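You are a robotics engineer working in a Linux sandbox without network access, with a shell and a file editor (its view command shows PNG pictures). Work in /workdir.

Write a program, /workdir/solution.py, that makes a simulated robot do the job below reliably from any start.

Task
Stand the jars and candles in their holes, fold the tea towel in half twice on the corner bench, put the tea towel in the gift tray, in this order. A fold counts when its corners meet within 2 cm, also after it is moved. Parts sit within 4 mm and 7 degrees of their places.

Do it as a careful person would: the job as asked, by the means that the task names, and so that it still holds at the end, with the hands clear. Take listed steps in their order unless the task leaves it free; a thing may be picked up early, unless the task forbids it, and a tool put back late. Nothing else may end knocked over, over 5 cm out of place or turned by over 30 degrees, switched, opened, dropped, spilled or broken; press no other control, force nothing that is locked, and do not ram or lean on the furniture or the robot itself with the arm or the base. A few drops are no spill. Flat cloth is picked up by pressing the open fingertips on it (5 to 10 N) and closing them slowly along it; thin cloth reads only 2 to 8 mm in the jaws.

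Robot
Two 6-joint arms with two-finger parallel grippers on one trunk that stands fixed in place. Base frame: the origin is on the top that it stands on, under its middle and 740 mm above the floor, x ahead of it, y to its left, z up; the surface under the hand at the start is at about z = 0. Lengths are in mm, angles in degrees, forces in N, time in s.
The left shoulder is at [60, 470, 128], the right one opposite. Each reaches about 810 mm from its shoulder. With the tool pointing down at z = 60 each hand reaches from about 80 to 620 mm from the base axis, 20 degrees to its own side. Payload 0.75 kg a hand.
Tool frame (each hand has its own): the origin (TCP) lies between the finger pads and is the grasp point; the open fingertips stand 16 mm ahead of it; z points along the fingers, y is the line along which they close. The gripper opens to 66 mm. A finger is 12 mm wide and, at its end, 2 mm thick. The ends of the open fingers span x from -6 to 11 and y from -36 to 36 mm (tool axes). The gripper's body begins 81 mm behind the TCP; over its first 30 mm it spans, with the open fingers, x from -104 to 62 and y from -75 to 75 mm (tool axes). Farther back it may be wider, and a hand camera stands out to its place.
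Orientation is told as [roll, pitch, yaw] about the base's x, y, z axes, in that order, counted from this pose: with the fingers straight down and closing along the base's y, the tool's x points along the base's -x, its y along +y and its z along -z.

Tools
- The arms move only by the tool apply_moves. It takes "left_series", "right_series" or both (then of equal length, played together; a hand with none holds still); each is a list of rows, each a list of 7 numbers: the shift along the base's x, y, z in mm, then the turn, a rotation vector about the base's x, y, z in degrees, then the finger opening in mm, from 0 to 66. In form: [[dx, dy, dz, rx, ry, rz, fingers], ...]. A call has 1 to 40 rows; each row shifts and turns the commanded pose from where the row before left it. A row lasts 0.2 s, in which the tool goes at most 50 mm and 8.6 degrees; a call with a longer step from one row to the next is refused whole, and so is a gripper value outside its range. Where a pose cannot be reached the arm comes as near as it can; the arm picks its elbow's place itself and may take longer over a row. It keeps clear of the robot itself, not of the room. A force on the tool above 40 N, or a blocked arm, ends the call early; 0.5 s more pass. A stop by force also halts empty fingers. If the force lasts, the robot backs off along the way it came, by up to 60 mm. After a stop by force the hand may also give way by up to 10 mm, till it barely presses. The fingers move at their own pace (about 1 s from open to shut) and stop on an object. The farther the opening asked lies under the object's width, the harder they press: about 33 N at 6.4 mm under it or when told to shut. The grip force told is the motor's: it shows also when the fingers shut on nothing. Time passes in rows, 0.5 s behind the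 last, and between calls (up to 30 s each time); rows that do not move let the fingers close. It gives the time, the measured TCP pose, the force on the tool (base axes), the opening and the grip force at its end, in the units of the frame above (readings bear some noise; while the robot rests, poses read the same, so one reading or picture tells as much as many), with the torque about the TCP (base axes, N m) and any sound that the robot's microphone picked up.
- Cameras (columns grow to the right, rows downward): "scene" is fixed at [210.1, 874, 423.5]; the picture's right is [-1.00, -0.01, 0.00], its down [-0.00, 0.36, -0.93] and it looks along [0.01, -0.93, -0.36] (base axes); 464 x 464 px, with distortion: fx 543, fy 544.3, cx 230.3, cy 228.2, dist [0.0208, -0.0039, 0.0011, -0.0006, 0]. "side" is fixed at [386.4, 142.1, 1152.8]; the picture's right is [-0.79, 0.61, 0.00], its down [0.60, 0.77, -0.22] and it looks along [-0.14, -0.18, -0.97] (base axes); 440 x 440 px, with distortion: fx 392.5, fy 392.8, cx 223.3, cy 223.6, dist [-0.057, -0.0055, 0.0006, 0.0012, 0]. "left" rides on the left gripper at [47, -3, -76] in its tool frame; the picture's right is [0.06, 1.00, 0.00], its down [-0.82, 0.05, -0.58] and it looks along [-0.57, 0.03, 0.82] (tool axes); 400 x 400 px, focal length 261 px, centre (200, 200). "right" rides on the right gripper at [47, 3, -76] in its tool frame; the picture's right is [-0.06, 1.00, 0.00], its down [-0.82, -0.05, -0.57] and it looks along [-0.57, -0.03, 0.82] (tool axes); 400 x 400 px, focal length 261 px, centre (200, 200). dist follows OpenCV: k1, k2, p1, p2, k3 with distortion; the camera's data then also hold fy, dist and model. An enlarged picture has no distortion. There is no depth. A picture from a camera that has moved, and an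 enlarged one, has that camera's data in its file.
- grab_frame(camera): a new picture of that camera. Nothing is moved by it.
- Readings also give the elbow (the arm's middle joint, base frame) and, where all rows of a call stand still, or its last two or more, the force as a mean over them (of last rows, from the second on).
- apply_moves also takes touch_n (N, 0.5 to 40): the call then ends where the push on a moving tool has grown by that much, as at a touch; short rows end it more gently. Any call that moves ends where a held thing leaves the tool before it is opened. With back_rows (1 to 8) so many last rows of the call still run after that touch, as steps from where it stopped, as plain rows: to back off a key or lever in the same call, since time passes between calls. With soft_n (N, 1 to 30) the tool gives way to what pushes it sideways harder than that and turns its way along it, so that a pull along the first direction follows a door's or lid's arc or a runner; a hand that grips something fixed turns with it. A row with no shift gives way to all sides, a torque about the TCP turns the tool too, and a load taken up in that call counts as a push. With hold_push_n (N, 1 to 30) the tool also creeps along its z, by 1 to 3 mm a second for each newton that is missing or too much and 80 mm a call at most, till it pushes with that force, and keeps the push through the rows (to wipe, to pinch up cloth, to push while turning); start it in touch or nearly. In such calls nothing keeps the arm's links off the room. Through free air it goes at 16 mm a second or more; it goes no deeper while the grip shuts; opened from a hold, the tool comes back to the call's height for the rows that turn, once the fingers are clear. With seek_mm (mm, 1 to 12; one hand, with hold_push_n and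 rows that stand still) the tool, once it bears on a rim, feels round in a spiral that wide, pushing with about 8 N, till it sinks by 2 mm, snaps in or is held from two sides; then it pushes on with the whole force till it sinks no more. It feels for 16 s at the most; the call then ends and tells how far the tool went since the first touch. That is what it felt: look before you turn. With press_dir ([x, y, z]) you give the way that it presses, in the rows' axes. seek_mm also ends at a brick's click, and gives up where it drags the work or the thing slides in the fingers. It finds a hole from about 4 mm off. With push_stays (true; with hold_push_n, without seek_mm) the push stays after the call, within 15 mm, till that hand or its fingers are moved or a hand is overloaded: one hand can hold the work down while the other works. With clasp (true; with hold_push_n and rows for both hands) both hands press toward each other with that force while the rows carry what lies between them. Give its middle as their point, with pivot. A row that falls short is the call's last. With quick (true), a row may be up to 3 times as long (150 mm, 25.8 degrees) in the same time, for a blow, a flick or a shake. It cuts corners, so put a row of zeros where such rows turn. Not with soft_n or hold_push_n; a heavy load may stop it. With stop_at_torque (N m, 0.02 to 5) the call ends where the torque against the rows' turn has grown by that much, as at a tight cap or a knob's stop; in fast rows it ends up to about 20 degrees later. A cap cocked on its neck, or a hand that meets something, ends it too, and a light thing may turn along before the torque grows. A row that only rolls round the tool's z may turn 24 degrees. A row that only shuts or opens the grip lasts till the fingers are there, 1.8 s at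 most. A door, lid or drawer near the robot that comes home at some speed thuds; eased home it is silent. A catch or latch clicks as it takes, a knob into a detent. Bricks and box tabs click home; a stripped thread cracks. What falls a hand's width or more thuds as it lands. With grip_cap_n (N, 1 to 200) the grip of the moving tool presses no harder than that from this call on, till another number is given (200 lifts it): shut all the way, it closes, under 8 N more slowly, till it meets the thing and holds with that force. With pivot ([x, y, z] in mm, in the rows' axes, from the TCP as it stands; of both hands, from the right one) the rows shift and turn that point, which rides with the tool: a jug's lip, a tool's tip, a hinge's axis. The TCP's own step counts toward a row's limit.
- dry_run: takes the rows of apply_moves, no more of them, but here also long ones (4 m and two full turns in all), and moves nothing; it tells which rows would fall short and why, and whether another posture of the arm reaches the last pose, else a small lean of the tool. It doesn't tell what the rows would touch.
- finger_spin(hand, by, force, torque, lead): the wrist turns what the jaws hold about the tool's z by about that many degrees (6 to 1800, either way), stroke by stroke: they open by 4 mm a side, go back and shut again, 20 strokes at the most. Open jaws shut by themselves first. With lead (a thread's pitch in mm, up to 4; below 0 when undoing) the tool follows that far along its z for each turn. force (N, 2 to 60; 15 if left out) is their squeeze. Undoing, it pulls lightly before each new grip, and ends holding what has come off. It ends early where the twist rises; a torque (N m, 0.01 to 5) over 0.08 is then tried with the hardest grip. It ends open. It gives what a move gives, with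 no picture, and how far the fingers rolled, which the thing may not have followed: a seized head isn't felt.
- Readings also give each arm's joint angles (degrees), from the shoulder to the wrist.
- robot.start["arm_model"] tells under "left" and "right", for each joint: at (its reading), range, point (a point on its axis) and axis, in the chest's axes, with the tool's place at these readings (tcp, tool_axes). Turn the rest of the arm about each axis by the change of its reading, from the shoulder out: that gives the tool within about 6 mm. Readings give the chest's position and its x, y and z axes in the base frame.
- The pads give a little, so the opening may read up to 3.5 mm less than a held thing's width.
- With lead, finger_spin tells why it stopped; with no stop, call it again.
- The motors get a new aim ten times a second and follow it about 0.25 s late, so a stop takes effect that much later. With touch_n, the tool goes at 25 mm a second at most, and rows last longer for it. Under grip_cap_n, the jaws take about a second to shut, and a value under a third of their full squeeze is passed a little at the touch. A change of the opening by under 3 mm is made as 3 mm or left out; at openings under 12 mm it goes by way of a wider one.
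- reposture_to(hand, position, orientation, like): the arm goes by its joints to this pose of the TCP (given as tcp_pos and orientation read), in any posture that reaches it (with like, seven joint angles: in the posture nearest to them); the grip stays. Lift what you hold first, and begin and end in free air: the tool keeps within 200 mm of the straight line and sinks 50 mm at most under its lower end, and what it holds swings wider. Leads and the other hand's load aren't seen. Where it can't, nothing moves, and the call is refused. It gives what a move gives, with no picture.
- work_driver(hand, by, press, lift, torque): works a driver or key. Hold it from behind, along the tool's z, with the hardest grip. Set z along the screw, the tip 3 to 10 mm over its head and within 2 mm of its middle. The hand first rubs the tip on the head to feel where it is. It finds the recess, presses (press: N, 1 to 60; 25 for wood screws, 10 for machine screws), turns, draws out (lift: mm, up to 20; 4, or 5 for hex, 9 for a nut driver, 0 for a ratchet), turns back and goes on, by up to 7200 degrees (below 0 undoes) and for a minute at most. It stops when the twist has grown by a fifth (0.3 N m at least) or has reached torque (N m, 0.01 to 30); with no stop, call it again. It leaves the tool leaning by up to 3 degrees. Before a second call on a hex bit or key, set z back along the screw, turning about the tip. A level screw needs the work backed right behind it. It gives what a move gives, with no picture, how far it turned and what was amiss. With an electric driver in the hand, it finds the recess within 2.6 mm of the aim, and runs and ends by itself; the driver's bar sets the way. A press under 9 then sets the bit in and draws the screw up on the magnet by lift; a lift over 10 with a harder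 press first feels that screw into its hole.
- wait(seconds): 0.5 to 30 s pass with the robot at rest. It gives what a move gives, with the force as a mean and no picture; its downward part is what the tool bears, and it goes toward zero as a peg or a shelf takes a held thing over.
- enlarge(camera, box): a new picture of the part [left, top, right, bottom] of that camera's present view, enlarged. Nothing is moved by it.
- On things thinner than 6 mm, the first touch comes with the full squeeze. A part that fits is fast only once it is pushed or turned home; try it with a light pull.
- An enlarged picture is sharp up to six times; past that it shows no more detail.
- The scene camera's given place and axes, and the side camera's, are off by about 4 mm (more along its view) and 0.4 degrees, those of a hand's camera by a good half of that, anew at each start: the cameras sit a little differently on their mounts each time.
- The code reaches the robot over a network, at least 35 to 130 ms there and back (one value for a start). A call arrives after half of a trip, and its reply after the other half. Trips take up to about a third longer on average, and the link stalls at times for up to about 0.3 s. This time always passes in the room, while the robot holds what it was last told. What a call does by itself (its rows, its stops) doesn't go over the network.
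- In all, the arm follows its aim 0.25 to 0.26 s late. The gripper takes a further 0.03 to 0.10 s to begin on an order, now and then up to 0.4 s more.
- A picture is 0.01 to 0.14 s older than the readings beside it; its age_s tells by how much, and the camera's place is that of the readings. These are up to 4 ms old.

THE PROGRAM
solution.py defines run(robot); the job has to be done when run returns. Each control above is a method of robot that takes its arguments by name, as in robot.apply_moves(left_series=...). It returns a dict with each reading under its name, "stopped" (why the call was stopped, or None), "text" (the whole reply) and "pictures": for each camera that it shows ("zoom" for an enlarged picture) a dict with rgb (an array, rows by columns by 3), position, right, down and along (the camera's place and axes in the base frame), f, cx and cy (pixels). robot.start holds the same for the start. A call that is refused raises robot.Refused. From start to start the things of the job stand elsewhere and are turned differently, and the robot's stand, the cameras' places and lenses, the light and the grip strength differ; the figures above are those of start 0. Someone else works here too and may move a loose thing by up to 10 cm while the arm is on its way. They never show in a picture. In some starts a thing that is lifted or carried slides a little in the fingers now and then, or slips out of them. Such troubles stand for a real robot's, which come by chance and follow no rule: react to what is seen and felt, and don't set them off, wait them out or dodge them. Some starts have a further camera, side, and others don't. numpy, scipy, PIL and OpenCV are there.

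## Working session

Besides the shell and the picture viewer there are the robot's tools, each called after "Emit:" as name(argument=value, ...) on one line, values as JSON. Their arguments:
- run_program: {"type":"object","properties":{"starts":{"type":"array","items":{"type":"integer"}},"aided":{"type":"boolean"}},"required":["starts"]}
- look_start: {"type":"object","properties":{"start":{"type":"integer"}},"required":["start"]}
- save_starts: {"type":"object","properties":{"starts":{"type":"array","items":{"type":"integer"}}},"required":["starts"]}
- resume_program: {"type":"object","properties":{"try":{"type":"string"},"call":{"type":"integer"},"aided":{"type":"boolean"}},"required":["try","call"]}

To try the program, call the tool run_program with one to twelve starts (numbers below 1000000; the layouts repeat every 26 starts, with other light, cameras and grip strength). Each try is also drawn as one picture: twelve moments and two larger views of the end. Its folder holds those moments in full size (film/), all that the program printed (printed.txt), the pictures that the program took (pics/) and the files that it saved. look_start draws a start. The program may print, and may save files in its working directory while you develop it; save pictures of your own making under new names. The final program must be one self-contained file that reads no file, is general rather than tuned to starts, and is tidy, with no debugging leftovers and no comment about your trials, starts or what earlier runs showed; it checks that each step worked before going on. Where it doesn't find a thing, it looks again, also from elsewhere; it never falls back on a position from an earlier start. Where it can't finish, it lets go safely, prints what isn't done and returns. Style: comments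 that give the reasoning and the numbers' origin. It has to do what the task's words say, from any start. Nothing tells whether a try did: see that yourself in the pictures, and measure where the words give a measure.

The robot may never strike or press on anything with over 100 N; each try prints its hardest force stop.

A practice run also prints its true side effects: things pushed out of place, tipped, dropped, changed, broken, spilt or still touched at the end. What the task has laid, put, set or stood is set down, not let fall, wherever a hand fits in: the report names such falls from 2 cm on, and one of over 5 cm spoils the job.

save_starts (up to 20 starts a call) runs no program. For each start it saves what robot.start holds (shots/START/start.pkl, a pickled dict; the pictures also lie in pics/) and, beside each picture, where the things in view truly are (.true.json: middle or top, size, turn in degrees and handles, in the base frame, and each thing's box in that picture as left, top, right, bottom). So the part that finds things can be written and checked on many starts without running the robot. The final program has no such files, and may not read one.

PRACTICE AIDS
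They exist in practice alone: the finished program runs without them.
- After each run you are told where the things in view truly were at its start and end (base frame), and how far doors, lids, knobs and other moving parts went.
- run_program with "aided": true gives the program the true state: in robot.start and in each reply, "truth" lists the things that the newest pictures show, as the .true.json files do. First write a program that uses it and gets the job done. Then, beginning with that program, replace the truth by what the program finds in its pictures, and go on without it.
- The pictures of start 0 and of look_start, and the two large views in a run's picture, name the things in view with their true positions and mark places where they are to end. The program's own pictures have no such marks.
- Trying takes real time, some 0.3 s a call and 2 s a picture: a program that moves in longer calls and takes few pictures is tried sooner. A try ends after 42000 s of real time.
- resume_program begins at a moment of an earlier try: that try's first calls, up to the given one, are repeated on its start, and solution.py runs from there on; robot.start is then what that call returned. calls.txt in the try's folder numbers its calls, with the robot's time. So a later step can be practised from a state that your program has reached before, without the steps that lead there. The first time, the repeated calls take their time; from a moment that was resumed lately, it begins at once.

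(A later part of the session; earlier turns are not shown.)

View /workdir/viz/a.png

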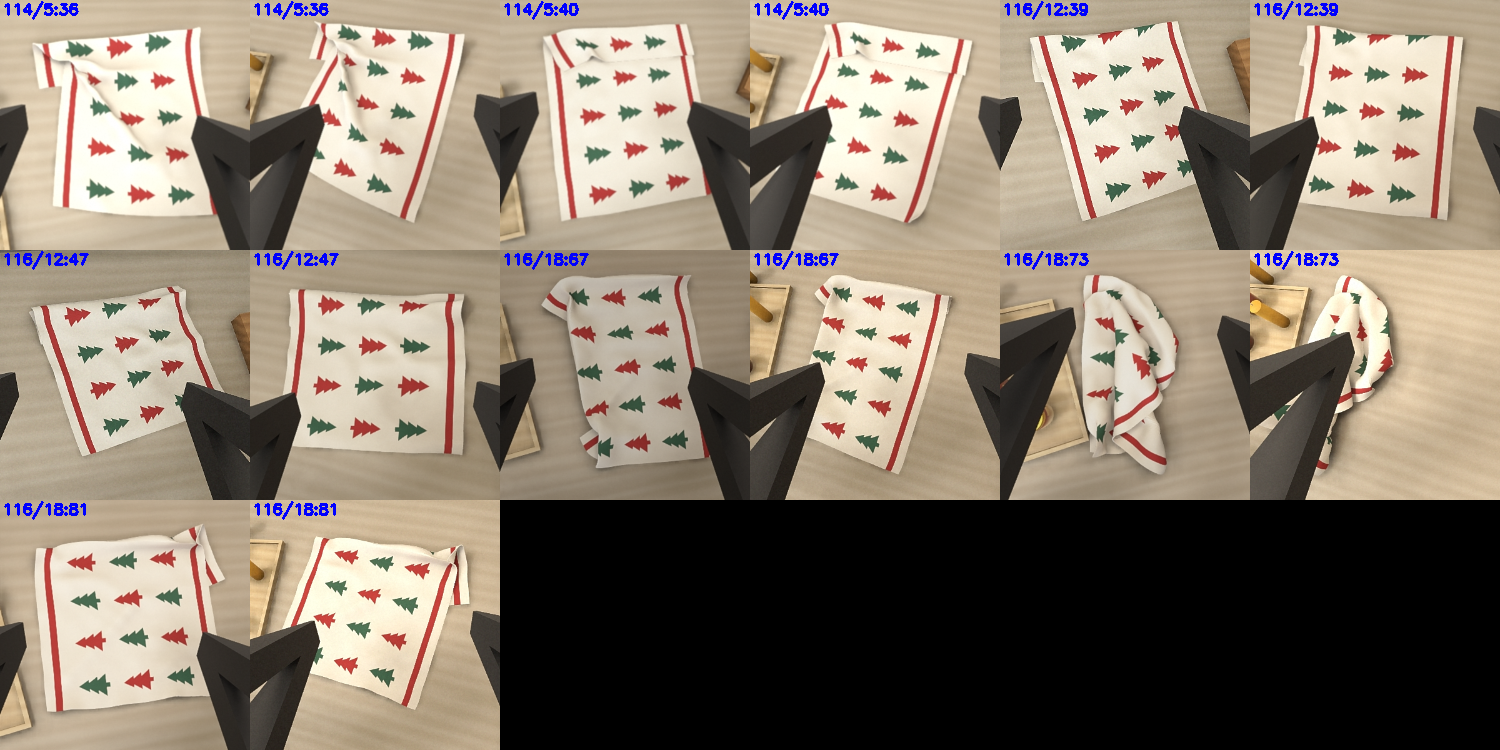

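```bash
cd /workdir && wc -l src/*.py && cat src/80_spread.py
```

```text
   170 src/10_core.py
    39 src/15_bias.py
   210 src/20_motion.py
   226 src/30_picture.py
   175 src/40_tray.py
   129 src/45_eyes.py
    46 src/50_survey.py
    61 src/52_tray_move.py
   213 src/55_parts_sight.py
   351 src/60_parts.py
   296 src/70_cloth_sight.py
    42 src/72_stack_sight.py
   137 src/75_site.py
   400 src/80_spread.py
   221 src/85_fold.py
   142 src/88_stow.py
    61 src/90_run.py
  2919 total


# ---------------------------------------------------------------- handling cloth

# A grip sits this far inside a long edge, on the stripe.
GRIP_INSET = 21.0
# This opening gathers the top layer alone.
PINCH = 44


def tipped(hand, place, angle, roll=0.0, leans=range(15, 75, 3), opening=0, side=None):
    """The fingertips at `place`, closing along `angle` and tipped that way by `roll`.

    They lean to the right of it (`side` 1, as suits the left hand) or to the left by the first of
    `leans` that is within reach. With an `opening`, the place is that of the lower fingertip."""
    def leaning(lean):
        axes = turn(-roll * toward(angle + 90)) @ tool_axes(angle - 90 * (side or SIDE[hand]), lean)
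        return tip_at(place + np.sign(opening * axes[2, 1]) * (opening / 2 + 1) * axes[:, 1], axes)

    return max(map(leaning, leans), key=lambda pose: min(joint_margin(hand, *pose), 2))


class ClothHands:
    """Looks at the towel, and presses, drags, pinches and carries it."""

    def __init__(self, body, eyes):
        self.body, self.eyes, self.site = body, eyes, Site(eyes)
        self.lane_middle, self.lane_angle, self.lane_gap = vec(320, 30, 0), 0.0, 0.0
        self.chance = np.random.default_rng(0)

    def tip(self, hand):
        place, axes = self.body.arm[hand].pose
        return place + axes @ TIP

    def in_lane(self, along, across, height=0.0):
        return self.lane_middle + turn_z(self.lane_angle) @ vec(along, across, height)

    def look(self, height=2.0):
        """The whole towel, seen by both hands from above the lane, or from elsewhere if need be."""
        pictures = []
        for x, y in ((0, 0), (70, 0), (0, 130), (0, -130), (-70, 0), (0, -280)):
            middle = self.lane_middle + [x, y, 0]
            self.body.travel({hand: looking_at(hand, middle + [-60, 130 * SIDE[hand], 380],
                                               middle + [80, 50 * SIDE[hand], 0], 180 - 15 * SIDE[hand])
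                              for hand in HANDS}, opening=66)
            pictures += [self.eyes.look(hand) for hand in HANDS]
            for picture in pictures[-2:]:
                self.site.notice(picture)
            cloth = Cloth(pictures, height)
            if cloth.whole:
                return Cloth(pictures + [self.eyes.look(hand, cloth.rim[::20], 50) for hand in HANDS], height)
        raise Trouble("the tea towel is not to be seen")

    def look_over(self, hand, points):
        """An enlarged picture of these points from above."""
        middle = np.mean(points, axis=0)
        poses = [looking_at(hand, middle + back * toward(heading(SHOULDER[hand] - middle)) + height * UP, middle, facing)
                 for facing in range(0, 360, 15) for back, height in ((30, 330), (50, 390), (110, 400))]
        pose = max(poses, key=lambda pose: 20 * min(joint_margin(hand, *pose) - 3, 0) + 40 * -pose[1][2, 2]
                   + min(self.eyes.room_in_view(hand, pose, points), 25) - 0.05 * abs(joints(hand, *pose)[5]))
        self.body.travel({hand: pose, OTHER[hand]: parked(OTHER[hand])}, opening=66)
        return self.eyes.look(hand, points, 15)

    def shifts_seen(self, layers, places, within):
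        """How far each hand sees the towel lie beside its layer, at its place; None where it cannot tell."""
        return {hand: layers[hand].shift_at(places[hand], Cloth([self.eyes.look(hand)], 3.0).trees(), within) for hand in HANDS}

    def sight(self, poses, layers, places):
        """The shifts as seen from these poses close above the towel.

        From the height of an overview the two hands disagree by up to 10 mm."""
        self.body.travel(poses, opening=66, height=120)
        shifts = self.shifts_seen(layers, places, 16)
        if any(shift is None for shift in shifts.values()):
            raise Slip
        return shifts

    def touch_down(self, poses, opening, push, rows=3):
        """Sets the fingertips on the cloth from above, in one steady descent so that both bear."""
        body = self.body
        for hand in HANDS:
            if hand not in poses and body.arm[hand].place[2] > 100 and abs(body.arm[hand].place[1]) < 300:
                body.park([hand])
        body.travel({hand: lifted(pose, 50) for hand, pose in poses.items()}, opening=opening, height=120)
        body.follow({hand: [lifted(pose, 16)] for hand, pose in poses.items()}, speed=100)
        body.follow({hand: [lifted(pose, -1)] for hand, pose in poses.items()}, speed=40, bearing=True)
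        body.fingers(poses, [opening] * rows, hold_push_n=push)

    def lift_off(self, hands, by=50):
        # A push leaves the command some 20 mm below the fingertips.
        self.body.shift({hand: (by + 20) * UP for hand in hands}, rows=4)

    def glide(self, paths, step=14.0, **options):
        """Shifts and turns the commands as they stand, level, by the steps between the given poses."""
        rows = {hand: [] for hand in paths}
        for k in range(1, len(next(iter(paths.values())))):
            moves = {hand: vec(on_bench(path[k][0] - path[k - 1][0]), rotvec(path[k][1] @ path[k - 1][1].T))
                     for hand, path in paths.items()}
            count = int(max(max(norm(move[:3]) / step, norm(move[3:]) / 6) for move in moves.values())) + 1
            for hand, move in moves.items():
                rows[hand] += [vec(move / count, self.body.arm[hand].asked_opening).tolist()] * count
        return self.body.apply(rows, **options)

    def press_on(self, tracks, push):
        """Presses shut fingertips on the first of each hand's places; gives poses for them all, or None."""
        ways = {hand: [(0.5 * lean + 0.1 * abs(wrap(yaw - heading(track[0] - SHOULDER[hand]))),
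                        [tip_at(place, tool_axes(yaw, lean)) for place in track])
                       for yaw in range(0, 360, 30) for lean in (0, 15, 30)] for hand, track in tracks.items()}
        paths, short = self.site.best_ways(ways, 0)
        if short > 4:
            return None
        self.touch_down({hand: path[0] for hand, path in paths.items()}, 0, push, rows=2)
        return paths

    def drag(self, tracks, push=3):
        """Draws the cloth along each hand's list of places; says whether they were within reach."""
        if paths := self.press_on(tracks, push):
            self.glide(paths, hold_push_n=push)
            self.lift_off(paths)
        return bool(paths)

    def pinch(self, poses, push):
        """Gathers a ridge of cloth in each hand; steps of 4 mm make the jaws shut evenly."""
        self.touch_down(poses, PINCH, push)
        if self.body.fingers(poses, [*range(PINCH - 4, 11, -4), 0], hold_push_n=push):
            self.body.fingers(poses, [0, 0])

    def empty(self, hands):
        """Those of the hands that hold no cloth: a doubled layer reads 2 mm or more."""
        return [hand for hand in hands if self.body.arm[hand].opening < 1.3]

    def take_up(self, ways, again=2):
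        """Pinches the cloth in the best of these ways and lifts it a little; gives the poses, or None.

        A pinch comes up empty where only one fingertip bears, so it is tried again, tilted either way."""
        paths, short = self.site.best_ways(ways, PINCH)
        if short > 4:
            return None
        poses = {hand: path[0] for hand, path in paths.items()}
        self.pinch(poses, 8)
        for tilt in (0.8, -0.8)[:again]:
            if empty := self.empty(poses):
                self.let_go(empty)
                self.pinch({hand: (poses[hand][0], poses[hand][1] @ turn([tilt, 0, 0])) for hand in empty}, 10)
        if self.empty(poses):
            self.let_go(list(poses))
            return None
        self.lift_off(poses, 30)
        return poses

    def let_go(self, hands):
        self.body.fingers(hands, [PINCH])
        self.lift_off(hands)

    @staticmethod
    def edge_grips(edge, inward):
        """Ways to pinch up a ridge that ends at this place of a long edge: best on the stripe."""
        return [(abs(lean - 12) + 3 * deeper, [tip_at(edge + (GRIP_INSET + deeper) * inward, tool_axes(heading(inward), lean))])
                for lean in range(-12, 46, 6) for deeper in (0, 7, 14, 21)]

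    @staticmethod
    def held_span(hand, pose, edge):
        """How far beside the towel's middle line a hand has to stay for the ridge to be just taut."""
        return SIDE[hand] * (WIDTH / 2 + 1 - norm(on_bench(pose[0] + pose[1] @ TIP - edge)))

    def facing_poses(self, middle, angle, spans, roll=0.0):
        """Both hands facing each other about `middle`, leaning in as little as their reach allows.

        `spans` gives each fingertip's place along and across `angle`; `roll` tips the fingers along it."""
        return {hand: tipped(hand, middle + turn_z(angle) @ vec(spans[hand], 0), angle, roll) for hand in HANDS}

    def holding(self):
        return [hand for hand in HANDS if self.body.arm[hand].asked_opening == 0 and not self.empty([hand])]

    def carry(self, steps, **options):
        """Takes the hands through these sets of poses; raises Slip unless they arrive with what they held."""
        holding = [] if "opening" in options else self.holding()
        stopped = self.body.follow({hand: [poses[hand] for poses in steps] for hand in steps[0]}, **options)
        if holding and (stopped or self.empty(holding)
                        or any(norm(self.body.arm[hand].place - pose[0]) > 30 for hand, pose in steps[-1].items())):
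            raise Slip

    def set_down(self):
        """Lets go of the towel; if it hangs from a hand, that lays it along the lane first."""
        arms, holding = self.body.arm, self.holding()
        if holding and (middle := np.mean([self.tip(hand) for hand in holding], axis=0))[2] > 60:
            if len(holding) < 2:
                self.body.park([OTHER[holding[0]]], opening=66)
            ways = [self.in_lane(-100, 0, middle[2]) - middle, self.in_lane(100, 0, 15) - middle]
            self.body.follow({hand: [within_reach(hand, arms[hand].place + way, arms[hand].axes) for way in ways]
                              for hand in holding}, speed=120)
        self.let_go([hand for hand in HANDS if hand in holding or self.tip(hand)[2] < 100] or HANDS)


# ---------------------------------------------------------------- spreading the towel out

def end_pairs(corners, outward):
    """Pairs of open corners that belong to one end, the left hand's first; the best toward `outward` first."""
    pairs = []
    for one, other in product(corners, corners):
        way, between = unit(one.way() + other.way()), other.at(0) - one.at(0)
        if (one.side > other.side and one.way() @ other.way() > 0.4 and abs(between @ way) < 90
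                and 40 < between @ np.cross(UP, way) < WIDTH and one.merit + other.merit > 110):
            pairs.append((one, other) if between[1] < 0 else (other, one))
    return sorted(pairs, key=lambda pair: -sum(corner.merit + corner.at(0) @ outward for corner in pair))


class Spreader(ClothHands):
    """Draws the heap apart till one end lies open, hangs the towel from that end and lays it out.

    Where they can, the fingers press on a single layer: a fold that is pressed stays as a kink."""

    def room(self, points):
        """How far places on the bench lie from anything that a fingertip could strike."""
        return np.min([self.site.gap(points)] + [np.linalg.norm((points - part.foot)[..., :2], axis=-1) - 25
                                                 for part in self.site.loose_parts], axis=0)

    def press_spot(self, cloth, corners, direction):
        """The free spot farthest toward `direction`: at an open corner, or else on a stripe, or else any."""
        def merit(corner):
            # A square fold looks like a corner, but has no opposite one that is of the same hand.
            opposite = any(other.side == corner.side and norm(other.at(0) - corner.at(0)) > 170 for other in corners)
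            return corner.at(16) @ direction + 20 * opposite + 0.08 * corner.at(0)[0]

        outermost = (cloth.rim @ direction).max()
        outer = [corner for corner in corners
                 if corner.square and corner.at(0) @ direction > outermost - 50 and self.room(corner.at(16)) > 22]
        if outer:
            return max(outer, key=merit).at(16, 1)
        inside = distance_to(~cloth.mask) > 10
        spots = raised(cloth.plan.xy[inside], 0)
        return spots[(spots @ direction + 30 * cloth.stripes()[inside] + 20 * np.minimum(self.room(spots) - 28, 0)).argmax()]

    def track(self, start, goal):
        """A way for a fingertip from `start` to `goal` that bends round what is in between."""
        points, ways = np.linspace(start, goal, 13), np.array([toward(angle) for angle in range(0, 360, 20)])
        for _ in range(60):
            points[1:-1] += (points[:-2] + points[2:] - 2 * points[1:-1]) / 4
            for point in points[1:]:
                if (lack := 36 - self.room(point)) > 0:
                    point += lack * ways[self.room(point + 5 * ways).argmax()]
        return list(points)

    def far_left(self):
        """Where the heap's left corner is to go: the far left corner of the lane, or a free spot near it."""
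        spots = np.array([self.in_lane(along, across) for along in range(170, 50, -10) for across in range(110, 0, -5)])
        return spots[(np.linalg.norm(spots - spots[0], axis=1) + 5 * np.maximum(36 - self.room(spots), 0)).argmin()]

    def pull_apart(self, cloth, corners):
        """Pulls the heap's two ends apart along a diagonal of the lane, to 390 of their 430 mm.

        While the right end lies on the tray, the left one goes first, which thins the heap out."""
        axis = unit(cloth.farthest_from(cloth.middle) - cloth.middle)
        axis = axis * np.sign(axis @ toward(50)) if cloth.span > 280 else toward(90)
        spots = {hand: self.press_spot(cloth, corners, SIDE[hand] * axis) for hand in HANDS}
        tail = norm(cloth.rim[(cloth.rim @ axis).argmin()] - spots[RIGHT])
        goal = self.far_left()
        left = {LEFT: self.track(spots[LEFT], goal)}
        right = {RIGHT: self.track(spots[RIGHT], goal - (390 - max(tail - 25, 0)) * toward(self.lane_angle + 27))}
        return self.first_drag([left | right, left, right] if tail < 50 or cloth.span > 280 else [left, left | right])

    def first_drag(self, choices):
        """Makes the first of these drags that is within reach and long enough to change something."""
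        return any(self.drag(tracks) for tracks in choices if max(norm(way[-1] - way[0]) for way in tracks.values()) > 35)

    def widen(self, pair):
        """Draws the longer stripe of an end away from the shorter one, which comes free by that."""
        short, long = sorted(pair, key=lambda corner: corner.length)
        spot, out = long.at(20 if long.square else max(80, long.start + 20), 1), -long.side * np.cross(UP, long.way())
        goal = spot + (205 - (spot - short.at(20)) @ out) * out
        hands = sorted(HANDS, key=lambda hand: norm(goal - SHOULDER[hand]))
        return any(self.drag({hand: self.track(spot, goal)}) for hand in hands)

    def hang_out(self, pair):
        """Hangs the towel from a ridge near one end, so that it falls open, and lays it along the lane.

        Says whether it got hold of it."""
        grips, edges, ways = {}, {}, {}
        for hand, corner in zip(HANDS, pair):
            grips[hand] = max(min(corner.length - 25, 75.0), corner.start + 20, 30.0)
            edges[hand] = corner.at(grips[hand], -STRIPE_INSET)
            ways[hand] = self.edge_grips(edges[hand], corner.side * np.cross(UP, corner.way(grips[hand])))
        if not (poses := self.take_up(ways)):
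            return False
        grip = np.mean(list(grips.values()))
        spans = {hand: (grip - grips[hand], self.held_span(hand, poses[hand], edges[hand])) for hand in HANDS}
        hang, first, last = LENGTH - grip, -210, 190 - np.ptp(list(grips.values())) / 2
        pose = lambda along, height: self.facing_poses(self.in_lane(along, 0, height), self.lane_angle, spans)
        self.carry([pose(0, 0.7 * hang), pose(first, hang + 25)], speed=140, rest=4)
        # The hands go farther than the towel is long, so that its hem trails and does not tuck under.
        self.carry([pose(first + share * (last - first), 4 + height * hang)
                    for share, height in ((0, 0.98), (0.2, 0.88), (0.45, 0.6), (0.75, 0.27), (1, 0.02))], speed=120)
        self.let_go(HANDS)
        return True

    def shake_out(self, cloth, corners):
        """Hangs the towel from one spot at its rim and lays it down anew along the lane's diagonal."""
        for angle in self.chance.permutation(range(0, 360, 45)):
            spot = self.press_spot(cloth, corners, toward(angle))
            inward = unit(cloth.middle - spot)
            ways = [(lean, [tip_at(spot + 20 * inward, tool_axes(heading(inward) + side, lean))])
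                    for side in (90, -90) for lean in (0, 15, 30)]
            if self.take_up({LEFT: ways}):
                start, goal = self.in_lane(-150, -50), self.far_left()
                self.carry([{LEFT: tipped(LEFT, place, heading(place - SHOULDER[LEFT]) + 90)}
                            for place in (self.in_lane(0, 0, 300), start + 430 * UP, goal + 10 * UP)], speed=140)
                self.let_go([LEFT])
                return True
        return False

    def flat_side(self, hand, pictures):
        """The towel as this hand sees it, counted from its near end, if the hand's side of it lies flat.

        The far end may be folded over, as long as that leaves the middle free for a pinch."""
        cloth, side = Cloth([picture for picture in pictures if picture.hand == hand]), SIDE[hand]
        found = top_layer(cloth, toward(self.lane_angle))
        if found is None or len(found.own) < 6 or abs(wrap(found.angle - self.lane_angle)) > 18:
            return None
        # A wavy hem may keep the first column of trees from being found.
        for layer in (found, found.counted_from(TREE_COLUMNS[0] - TREE_COLUMNS[1])):
            ends = [cloth.reach(layer.at(20, side * v), -layer.u) - 20 for v in (32, 100, 122)]
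            length = 230 + cloth.reach(layer.at(230, side * 100), layer.u)
            us = np.arange(20, 221, 5)
            hem = cloth.at(cloth.mask, layer.at(us, side * (WIDTH / 2 - 8)))
            stripe = cloth.at(grow(cloth.red, 2), layer.at(us, side * (WIDTH / 2 - STRIPE_INSET)))
            if (np.abs(ends).max() < 11 and length > 302 and min(hem.mean(), stripe.mean()) > 0.88
                    and TREE_COLUMNS[2] <= layer.own[:, 0].max() <= TREE_COLUMNS[-1]):
                return layer
        return None

    def flat_layers(self, cloth):
        """The flat towel as each hand sees it, or None."""
        layers = {hand: self.flat_side(hand, cloth.pictures) for hand in HANDS}
        return layers if all(layers.values()) else None

    def open_ear(self, hand, layer):
        """Takes this hand's near corner, which is turned up, by its tip and bends it the other way.

        Merely pressed flat, it would spring up again."""
        side, body = SIDE[hand], self.body
        corner, inward = on_bench(layer.at(0, side * WIDTH / 2)), unit(layer.u - side * layer.v)
        # A dog-ear stands on a line 14 mm in from the corner. The tip is carried in over the towel,
        # pointing backward, so that the cloth leaves the jaws in a sharp bend.
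        steps = ((14, 50, 0), (14, 7, 0), (40, 50, 20), (100, 65, 50), (155, 30, 50), (100, 65, 50), (35, 45, 50), (8, 18, 50))
        ways = [(abs(lean), [tipped(hand, corner + along * inward + height * UP, heading(inward), roll, [lean], 0, facing)
                             for along, height, roll in steps]) for lean in range(-20, 21, 10) for facing in (1, -1)]
        paths, short = self.site.best_ways({hand: ways}, 44)
        if short < 4:
            above, grip, *bend = paths[hand]
            body.travel({hand: above, OTHER[hand]: parked(OTHER[hand])}, opening=PINCH, height=100)
            body.settle({hand: grip}, speed=60)
            body.fingers([hand], [0, 0])
            body.follow({hand: bend}, speed=80)
            body.fingers([hand], [24])
            body.move(hand, body.arm[hand].place + 60 * UP - 15 * inward)

    def choose_lane(self):
        self.lane_middle, self.lane_angle, self.lane_gap = self.site.lane()

    def survey(self):
        cloth = self.look()
        self.choose_lane()
        return cloth

    def clear_tray(self):
        """Draws the towel off the tray's holes if it lies on or near them; gives it as last seen."""
        for _ in range(5):
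            cloth = self.survey()
            holes = np.array([self.eyes.tray.to_base(at, 0) for _, at in HOLES])
            if cloth.distance(holes).min() > 42:
                return cloth
            corners = open_corners(cloth)
            nearest_hole = holes[cloth.distance(holes).argmin()]
            if not self.first_drag([
                    {LEFT: self.track(self.press_spot(cloth, corners, toward(90)), self.far_left())},
                    {RIGHT: self.track(self.press_spot(cloth, corners, unit(nearest_hole - cloth.middle)), self.in_lane(0, 10))}]):
                self.shake_out(cloth, corners)
        raise Trouble("the tea towel cannot be taken off the tray")

    def spread(self):
        """Works on the towel till it lies flat in the lane; gives its layers."""
        hung, widened, pulls = False, False, 0
        for _ in range(9):
            cloth = self.survey()
            if layers := self.flat_layers(cloth):
                return layers
            # The end by which the towel has just hung lies at the far side, folded over.
            corners, outward = open_corners(cloth), toward(0) * (-0.3 if hung else 0.05)
            pairs = end_pairs(corners, outward) if cloth.span > 290 else []
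            narrow = pairs and norm(pairs[0][0].at(40) - pairs[0][1].at(40)) < 150
            widened = narrow and not widened and self.widen(pairs[0])
            hung = not widened and any(self.hang_out(pair) for pair in pairs[:2])
            if widened or hung:
                pulls = 0
            elif pulls < 3 and self.pull_apart(cloth, corners):
                pulls += 1
            else:
                pulls = 0
                self.shake_out(cloth, corners)
        raise Trouble("the tea towel cannot be spread out")
```

```bash
cd /workdir && cat src/70_cloth_sight.py && cat src/75_site.py
```

```text
# ---------------------------------------------------------------- seeing the towel

# The towel and its print, measured in pictures: a stripe along each long edge, and six columns
# of three trees between them, which all point across the towel the same way.
LENGTH, WIDTH = 390.0, 270.0
STRIPE_INSET, STRIPE_WIDTH = 18.6, 10.0
TREE_COLUMNS, TREE_ROWS = 32.5 + 65.0 * np.arange(6), -68.5 + 66.0 * np.arange(3)
HALF_TREE = np.array([[26, 0], [11, 8.7], [10.4, 4.4], [-1, 12.3], [-1.7, 6.9], [-13.8, 16], [-13.7, 3.3], [-19, 3.1]])
TREE = np.vstack([HALF_TREE, HALF_TREE[:0:-1] * [1, -1]])
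TREE_AREA = 665.0


def border(mask):
    """The cells along the mask's longest outline, anticlockwise."""
    return max(cv2.findContours(mask.astype(np.uint8), cv2.RETR_EXTERNAL, cv2.CHAIN_APPROX_NONE)[0], key=len)[::-1, 0]


def smooth_mean(image, weight, sigma):
    """The weighted mean around each cell; worked out at an eighth of the size, for speed."""
    small = lambda full: blur(cv2.resize(full.astype(np.float32), None, fx=1 / 8, fy=1 / 8,
                                         interpolation=cv2.INTER_AREA), sigma / 8)
    overall = (image * weight).sum() / max(weight.sum(), 1)
    return cv2.resize((small(image * weight) + 1e-3 * overall) / (small(weight) + 1e-3), image.shape[::-1])


def cloth_colours(picture, plan, height):
    """Per cell: how white it is (0 on the bench, 1 on the towel), and whether it is red or green."""
    seen = plan.draw(picture.lens, shrink(picture.free, 2), height) > 0.99
    warmth, yellow, redness, light = (plan.draw(picture.lens, channel, height) for channel in (
        blur(picture.warmth, 0.6), picture.yellow, picture.redness, picture.light))
    red = seen & (yellow < -0.45) & (redness > 0.4) & (light > 14)
    green = seen & (yellow > 0.25) & (redness < -0.22) & (warmth < 0) & (light > 14)
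    pale = seen & (abs(yellow) < 0.15) & (abs(warmth) < 0.25) & (light > 45)
    # White and bench differ little, and by the light: both are measured here, in and around the
    # print, from which hardly any white lies farther than 40 mm.
    away = distance_to((red | green) & (blur(pale, 12) > 0.3))
    plain, white = pale & (away > 40) & (abs(warmth) < 0.09), pale & (away > 6) & (away < 12)
    blue = plan.draw(picture.lens, blur(picture.rgb[..., 2], 0.5), height)

    def toward_white(channel, bench, usual):
        above = channel - smooth_mean(channel, bench, 40)
        return above / (max(np.median(above[white]), usual / 2) if white.sum() > 300 else usual)

    cool = toward_white(-warmth, plain & (warmth > smooth_mean(warmth, plain, 40) - 0.04), 0.1)
    bright = toward_white(np.log(blue + 3), plain & (blue > 0.97 * smooth_mean(blue, plain, 40)), 0.3)
    # Shade warms the white, yet leaves it brighter than the bench; only folds are darker than that.
    # Where it is overexposed, it has no colour to go by.
    whiteness = np.maximum(cool, (cool + np.minimum(bright, 1)) / 2) * (pale & (away < 75))
    whiteness[seen & (light > 245) & (blue > 205) & (away < 40)] = 1
    # Both inks are dark in blue, and their true edge lies halfway down to that.
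    dark = seen & (blue < 0.62 * cv2.dilate(cv2.erode(blue, disc(1)), disc(7)))
    red, green = (shrink(ink, 2) | dark & grow(ink, 2) for ink in (red, green))
    return np.dstack([whiteness, red, green]), seen


class Cloth:
    """The towel from above, at 1 mm a cell.

    Each cell comes from the picture that shows it finest, or from the `favoured` hand's if that shows it."""

    plan = Plan((20, -620), (640, 480), 1.0)

    def __init__(self, pictures, height=2.0, favoured=None):
        colours, best = np.zeros(self.plan.shape + (3,), np.float32), np.zeros(self.plan.shape)
        for picture in pictures:
            if not hasattr(picture, "drawn"):
                offset = self.plan.points(height) - picture.lens.place
                drawn, seen = cloth_colours(picture, self.plan, height)
                picture.drawn = drawn, seen * picture.lens.focal * abs(offset[..., 2]) / (offset ** 2).sum(2)
            fineness = picture.drawn[1] * (100 if picture.hand == favoured else 1)
            colours[fineness > best] = picture.drawn[0][fineness > best]
            best = np.maximum(best, fineness)
        self.pictures = pictures
        self.seen = best > 0
        self.whiteness, red, green = colours[..., 0], colours[..., 1] > 0, colours[..., 2] > 0
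        white = grow(shrink(self.whiteness > 0.5, 1), 1)
        ink = (red | green) & grow(white, 20)
        whole = pieces(grow(shrink(shrink(grow(white | ink, 5), 5), 2), 2), 2000)
        whole = max(whole, key=lambda piece: min((piece & ink).sum(), (piece & white).sum()), default=white & False)
        self.mask = ndimage.binary_fill_holes(whole)
        self.red, self.ink = red & grow(self.mask, 2), ink & grow(self.mask, 2)

    def at(self, mask, points):
        return sample(mask.astype(np.float32), self.plan.cell(points))

    def distance(self, points):
        return sample(distance_to(self.mask), self.plan.cell(points), 200.0)

    @property
    def middle(self):
        return vec(self.plan.xy[self.mask].mean(0), 0)

    @property
    def rim(self):
        return raised(self.plan.place(border(self.mask)), 0)

    def farthest_from(self, place):
        rim = self.rim
        return rim[np.linalg.norm(rim - place, axis=1).argmax()]

    @property
    def span(self):
        end = self.farthest_from(self.middle)
        return norm(self.farthest_from(end) - end)

    @property
    def whole(self):
        return self.mask.any() and not (grow(self.mask, 5) & ~self.seen).any()

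    def stripes(self):
        """The red that has smooth sides, as a tree has not, or is longer than a tree."""
        found = np.zeros_like(self.red)
        for piece in pieces(self.red, 150):
            cells = np.argwhere(piece).astype(np.float32)
            _, sides, _ = cv2.minAreaRect(cells)
            thick = distance_to(~piece).max()
            if max(sides) > 58 or (max(sides) > 26 and thick < 8 and len(cells) > 1.45 * thick * max(sides)):
                found |= piece
        return found

    def trees(self):
        """Place and heading of each tree that shows whole and undistorted, so on flat cloth."""
        stencil = Plan((-45, -45), (45, 45), 0.5)
        shape = cv2.fillPoly(np.zeros(stencil.shape, np.float32), [stencil.cell(TREE).round().astype(np.int32)], 1)
        found = []
        for piece in pieces(self.ink, 0.7 * TREE_AREA):
            points = self.plan.xy[piece]
            if len(points) > 1.5 * TREE_AREA:
                continue
            middle = points.mean(0)
            inside = lambda angle: sample(shape, stencil.cell((points - middle) @ turn_z(angle)[:2, :2])).sum()
            angle = max(range(0, 360, 6), key=inside)
            angle = max(range(angle - 4, angle + 5), key=inside)
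            if inside(angle) > 0.7 * (len(points) + TREE_AREA - inside(angle)):
                found.append((vec(middle, 0), angle))
        return found

    def trace_stripe(self, start, way):
        """The stripe's middle line in steps of 5 mm, as far as it is even and nearly straight."""
        line, offsets, red = [start], np.arange(-12, 12.1, 0.5), self.red.astype(np.float32)
        while len(line) < LENGTH / 5:
            ahead, across = line[-1] + 5 * way, np.cross(UP, way)
            runs, _ = ndimage.label(sample(red, self.plan.cell(ahead + offsets[:, None] * across)) > 0.5)
            run = offsets[runs == runs[len(runs) // 2]]
            if not runs[len(runs) // 2] or abs(np.ptp(run) - STRIPE_WIDTH) > 3.5 or abs(run.mean()) > 2:
                break
            line.append(ahead + run.mean() * across)
            way = unit(2 * way + unit(line[-1] - line[max(len(line) - 4, 0)]))
        return np.array(line)

    def stripe_lines(self):
        """The middle lines of the even stretches of stripe."""
        red, lines = self.plan.xy[self.red], []
        seeds = self.plan.xy[self.stripes() & (abs(distance_to(~self.red) - STRIPE_WIDTH / 2) < 1.2)]
        while len(seeds):
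            seed = seeds[len(seeds) // 2]
            near = red[np.linalg.norm(red - seed, axis=1) < 14]
            start, way = vec(near.mean(0), 0), vec(np.linalg.eigh(np.cov(near.T))[1][:, 1], 0)
            line = np.vstack([self.trace_stripe(start, -way)[:0:-1], self.trace_stripe(start, way)])
            seeds = seeds[np.linalg.norm(seeds[:, None] - np.vstack([seed, line[:, :2]]), axis=2).min(1) > 8]
            if len(line) > 6:
                lines.append(line)
        return lines

    def reach(self, start, way):
        """How far the cloth goes on from `start`."""
        on_cloth = self.at(self.mask, start + np.arange(0, 150, 0.5)[:, None] * way) > 0.5
        return 0.5 * np.cumprod(on_cloth).sum()

    def corners(self):
        """The ends of those stripes that have their hem open beside them and run out at the outline."""
        found = []
        for whole, order, side in product(self.stripe_lines(), (1, -1), (1, -1)):
            line = whole[::order]
            ways = ndimage.uniform_filter1d(np.gradient(line, axis=0), 5, axis=0, mode="nearest") / 5
            cloth = lambda inward: self.at(self.mask, line + inward * side * np.cross(UP, ways)) > 0.5
            hem_open = np.convolve(cloth(-10) & cloth(24) & ~cloth(-26), np.ones(4), "valid") == 4
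            if hem_open.any():
                first = hem_open.argmax()
                behind = [self.reach(line[first] + inward * side * np.cross(UP, ways[first]), -ways[first])
                          for inward in (-10, 0, 20, 40)]
                square = behind[1] < 22 and abs(behind[0] - behind[1]) < 6
                start = behind[1] if square else max(behind)
                if start < 90:
                    found.append(Corner(line[first:], start, side, square))
        return found


class Corner:
    """A corner with its stripe, which lies open from `start` to `length` mm from the towel's end.

    `side` is 1 if the towel lies to the left of that stripe, else -1."""

    def __init__(self, line, start, side, square):
        self.line, self.start, self.side, self.square = line, start, side, square
        self.run = start + vec(0, np.cumsum(np.linalg.norm(np.diff(line, axis=0), axis=1)))
        self.length = self.run[-1]
        self.merit = min(self.length - start, 110) - 0.5 * start + 30 * square

    def on_line(self, u):
        return vec([np.interp(u, self.run, column) for column in self.line.T])

    def way(self, u=0.0):
        u = min(max(u, self.start + 15), self.length - 15)
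        return unit(self.on_line(u + 15) - self.on_line(u - 15))

    def at(self, u, inward=0.0):
        way = self.way(u)
        return self.on_line(u) + min(u - self.start, 0) * way + inward * self.side * np.cross(UP, way)


def open_corners(cloth):
    """The corners that either hand sees; raised cloth hides some of them from the other one."""
    found = [corner for hand in HANDS for corner in Cloth(cloth.pictures, favoured=hand).corners()]
    found.sort(key=lambda corner: -corner.merit)
    return [corner for i, corner in enumerate(found)
            if all(norm(corner.at(0) - better.at(0)) > 25 or corner.side != better.side for better in found[:i])]


class Layer:
    """A flat stretch of the towel in its own measures: u from one end, v from its middle line."""

    def __init__(self, own, places):
        self.own, self.places = own, places
        a, b = own - own.mean(0), (places - places.mean(0))[:, :2]
        self.angle = heading(((a * b).sum(), (a[:, 0] * b[:, 1] - a[:, 1] * b[:, 0]).sum()))
        self.u, self.v = toward(self.angle), toward(self.angle + 90)
        # The weave shears by a few degrees; that is allowed for as far as the trees tell of it.
        rigid = np.array([self.u, self.v])
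        self.weave = rigid + np.linalg.solve(a.T @ a + 2000 * np.eye(2), a.T @ (raised(b, 0) - a @ rigid))
        self.origin = places.mean(0) - own.mean(0) @ self.weave
        self.misfit = places - self.origin - own @ self.weave
        self.shear = wrap(heading(self.weave[0]) - heading(self.weave[1]) + 90)

    def counted_from(self, u):
        return Layer(self.own - [u, 0], self.places)

    def shift_at(self, place, trees, within):
        """How far the layer has moved at that place, by these trees as seen anew; None if none is near one of its own."""
        pairs = [(old, new - old, wrap(2 * (angle - heading(self.weave[1]))) / 2)
                 for new, angle in trees for old in self.places if norm(new - old) < within]
        if not pairs:
            return None
        olds, shifts, turns = map(np.array, zip(*pairs))
        weights = (np.linalg.norm(olds - place, axis=1) + 30) ** -3
        weights /= weights.sum()
        levers = olds - weights @ olds
        # A tree's heading tells as much about a turn as its place does on a lever of 25 mm.
        turned = weights @ (np.cross(levers, shifts)[:, 2] + 25 ** 2 * np.radians(turns)) / (weights @ (levers ** 2).sum(1) + 25 ** 2)
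        return weights @ shifts + turned * np.cross(UP, place - weights @ olds)

    def at(self, u, v):
        """Where that point of the cloth lies, going mostly by the trees nearest to it."""
        own = np.stack(np.broadcast_arrays(u, v), -1)
        weights = (((own[..., None, :] - self.own) ** 2).sum(-1) + 30 ** 2) ** -2.0
        return self.origin + own @ self.weave + weights @ self.misfit / weights.sum(-1)[..., None]


def top_layer(cloth, way):
    """The largest set of trees that stand as printed, as a layer whose u runs most nearly along `way`.

    Its first column is taken for the towel's first."""
    trees = cloth.trees()
    places = np.array([place for place, _ in trees])
    pitch = vec(np.diff(TREE_COLUMNS)[0], np.diff(TREE_ROWS)[0])
    best = []
    for first, (_, angle) in enumerate(trees):
        alike = np.array([abs(wrap(other - angle)) < 15 for _, other in trees])
        grid, across = {first: np.zeros(2)}, angle
        # Grown from tree to neighbouring tree, so that a slight bend does not add up.
        for _ in range(6):
            for known, new in product(list(grid), np.flatnonzero(alike)):
                step = (places[new] - places[known]) @ np.array([toward(across - 90), toward(across)]).T
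                cells = np.round(step / pitch)
                if new not in grid and abs(cells).max() == 1 and norm(step - cells * pitch) < 6 + 2 * (len(grid) < 2):
                    grid[new] = grid[known] + cells
            if len(grid) > 1:
                across = Layer(np.array(list(grid.values())) * pitch, places[list(grid)]).angle + 90
        best = max(best, list(grid.items()), key=len)
    if len(best) < 2:
        return None
    cells, places = np.array([cell for _, cell in best]), places[[index for index, _ in best]]
    cells -= cells.min(0)
    if cells[:, 1].max() > 2:
        return None

    def stripes_shown(layer):
        return sum(cloth.at(cloth.red, layer.at(np.arange(10, 180, 5), side * (WIDTH / 2 - STRIPE_INSET))).mean()
                   for side in (1, -1))

    sign = np.sign(Layer(cells * pitch, places).u @ way)
    us = TREE_COLUMNS[0] + (sign * cells[:, 0] - (sign * cells[:, 0]).min()) * pitch[0]
    return max((Layer(np.c_[us, sign * TREE_ROWS[cells[:, 1].astype(int) + row]], places)
                for row in range(3 - int(cells[:, 1].max()))), key=stripes_shown)


# ---------------------------------------------------------------- the room left for the towel

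# The board's floor and rim are 6 and 10 mm high; a candle on it or in its hole reaches up to 80 mm.
BOARD_FLOOR, BOARD_TOP, PARTS_TOP = 6.0, 10.0, 80.0


def rectangle(middle, angle, half, count=12):
    return vec(middle[:2], 0) + raised(box_sides(0, vec(half), count)[0] / 0.975, 0) @ turn_z(angle).T


def cheapest(choices, costs, lack):
    """The choice for which cost and `lack` are least together; the latter is slow to work out."""
    best = (np.inf, None)
    for index in np.argsort(costs):
        if costs[index] >= best[0]:
            break
        best = min(best, (costs[index] + lack(choices[index]), choices[index]), key=lambda entry: entry[0])
    return best[1]


class Site:
    """What the towel and the hands have to keep clear of: tray, board, parts, trunk and wall."""

    def __init__(self, eyes):
        self.eyes = eyes
        self.plan = Plan((0, -100), (660, 620), 2.0)
        self.board = np.zeros(self.plan.shape, bool)
        self.from_board = np.full(self.plan.shape, 500.0)
        self.loose_parts = []

    def notice(self, picture):
        """Marks the board where the picture shows its tan, and clears it where it shows bench or towel."""
        seen = self.plan.draw(picture.lens, shrink(picture.free & (picture.light > 35), 2), BOARD_TOP) > 0.99
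        warmth = self.plan.draw(picture.lens, blur(picture.warmth, 1.0), BOARD_TOP)
        yellow = self.plan.draw(picture.lens, picture.yellow, BOARD_TOP)
        tan = seen & (warmth > 0.11) & (yellow > -0.12) & (self.eyes.tray.distance(self.plan.xy) > 150)
        board = self.board & ~(seen & (warmth < 0.07)) | tan
        for piece in pieces(grow(shrink(board, 3), 3), 1000)[:1]:
            hull = cv2.convexHull(border(piece))
            self.board = cv2.fillConvexPoly(np.zeros(self.plan.shape, np.uint8), hull, 1) > 0
            self.from_board = distance_to(self.board) - distance_to(~self.board)
            self.from_board *= self.plan.step

    @property
    def board_edge(self):
        return np.min(self.plan.xy[self.board][:, 1], initial=250.0)

    def board_gap(self, points):
        return sample(self.from_board, self.plan.cell(points), 300.0)

    def gap(self, points):
        """Level distance to the nearest thing. Cloth may brush the board, which is low and empty."""
        points = np.asarray(points)
        return np.min([self.eyes.tray.distance(points), self.board_gap(points) + 6, WALL_X - points[..., 0],
                       np.linalg.norm(points[..., :2], axis=-1) - 55], axis=0)

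    def room(self, hand, pose, opening):
        """The least gap that an arm in this pose leaves to any of these things."""
        balls, tray = arm_balls(hand, *pose, opening), self.eyes.tray
        places, radii = balls[:, :3], balls[:, 3]
        tall = [(tray.to_base(at, 0), PART_RADIUS[kind]) for kind, at in HOLES]
        tall += [(part.middle, part.radius + 5) for part in self.loose_parts]
        prisms = [(np.maximum(tray.distance(places), -tray.distance(places, BAY_MIDDLE, BAY_HALF)), TRAY_TOP),
                  (self.board_gap(places), BOARD_TOP)]
        prisms += [(np.linalg.norm((places - foot)[:, :2], axis=1) - radius, PARTS_TOP) for foot, radius in tall]
        gaps = [np.hypot(np.maximum(beside, 0), np.maximum(places[:, 2] - top, 0)) - radii for beside, top in prisms]
        # The balls behind the fingers are some 15 mm larger than the hand.
        above_bench = (places[:, 2] - radii)[2 * len(FINGER_BALLS):] + 15
        return min(np.min(gaps), above_bench.min(), (WALL_X - places[:, 0] - radii).min(), ball_gap(balls, TRUNK_BALLS))

    def lack(self, steps, opening):
        """By how many mm or degrees the worst of these sets of poses is out of reach or too near to something."""
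        return max(max(2 - joint_margin(hand, *pose), 5 - self.room(hand, pose, opening), 0)
                   + max(8 - clearance(poses, opening), 0) for poses in steps for hand, pose in poses.items())

    def crowding(self, middles, angle, half):
        """How badly a rectangle of cloth at each of these places would run against something."""
        gaps = self.gap(np.asarray(middles)[..., None, :] + rectangle((0, 0), angle, half, 16))
        return np.maximum(14 - gaps.min(-1), 0) ** 2 / 14 + 0.05 * np.maximum(40 - gaps.min(-1), 0)

    def way_for(self, half, start, goal, handles):
        """The least crowded way for a rectangle of cloth between two poses (middle, angle).

        It goes in steps of up to 10 degrees and 30 mm, and keeps its `handles` well within reach."""
        plan = Plan((120, -200), (470, 300), 10.0)
        turned = wrap(goal[1] - start[1])
        angles = start[1] + turned * vec([0] * 4, np.linspace(0, 1, int(abs(turned) / 10) + 2), [1] * 4)
        effort = 0.15 * (np.mgrid[-3:4, -3:4] ** 2).sum(0)
        totals = [np.linalg.norm(plan.points(0) - start[0], axis=2) ** 2]
        for angle in angles:
            cost = self.crowding(plan.points(0), angle, half)
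            for hand, handle in handles.items():
                places = plan.points(0) + turn_z(angle) @ handle
                cost += np.maximum(170 - np.linalg.norm(places, axis=2), 0)
                cost += np.maximum(np.linalg.norm(places - on_bench(SHOULDER[hand]), axis=2) - 590, 0)
            totals.append(cost + ndimage.grey_erosion(totals[-1], structure=-effort, mode="nearest"))
        way = [goal]
        for total, angle in zip(totals[:0:-1], angles[::-1]):
            step = ((plan.points(0) - way[-1][0]) ** 2).sum(2) / plan.step ** 2
            way.append((plan.points(0).reshape(-1, 3)[(total + 0.15 * step + 1e3 * (step > 19)).argmin()], angle))
        return [start] + way[::-1]

    def best_ways(self, ways, opening):
        """Picks from each hand's list of (cost, poses) so that all is within reach and keeps clear.

        Gives the poses for each hand, and by how many mm or degrees the best choice still falls short."""
        def lack(hand, poses):
            rolls = [joints(hand, *pose)[5] for pose in poses]
            wraps_round = np.abs(np.diff(rolls)).max(initial=0) > 150
            return (max(2 - min(joint_margin(hand, *pose) for pose in poses), 0) + 50 * wraps_round
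                    + max(5 - min(self.room(hand, pose, opening) for pose in poses), 0))

        ranked = [sorted(((cost + 10 * (short := lack(hand, poses)), short, poses) for cost, poses in options),
                         key=lambda way: way[0])[:20] for hand, options in ways.items()]
        best = (np.inf, np.inf, None)
        for choice in sorted(product(*ranked), key=lambda choice: sum(way[0] for way in choice)):
            cost, short = (sum(way[i] for way in choice) for i in (0, 1))
            if cost >= best[0]:
                break
            paths = dict(zip(ways, (way[2] for way in choice)))
            close = max(10 - min(clearance(dict(zip(paths, poses)), opening) for poses in zip(*paths.values())), 0)
            best = min(best, (cost + 10 * close, short + close, paths), key=lambda entry: entry[0])
        return best[2], best[1]

    def lane(self):
        """The middle and heading of the roomiest place for the flat towel that both hands reach, and the gap it leaves."""
        def gap(y, angle):
            return self.gap(rectangle((320, y), angle, (LENGTH / 2, WIDTH / 2), 24)).min()

        def score(place):
            room = gap(*place)
            return min(room, 15) + 0.2 * min(room, 45) - 0.1 * abs(place[0] - 20) - 0.4 * abs(place[1])

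        y, angle = max(product(range(-60, 171, 4), range(-12, 13, 2)), key=score)
        return vec(320, y, 0), float(angle), gap(y, angle)
```

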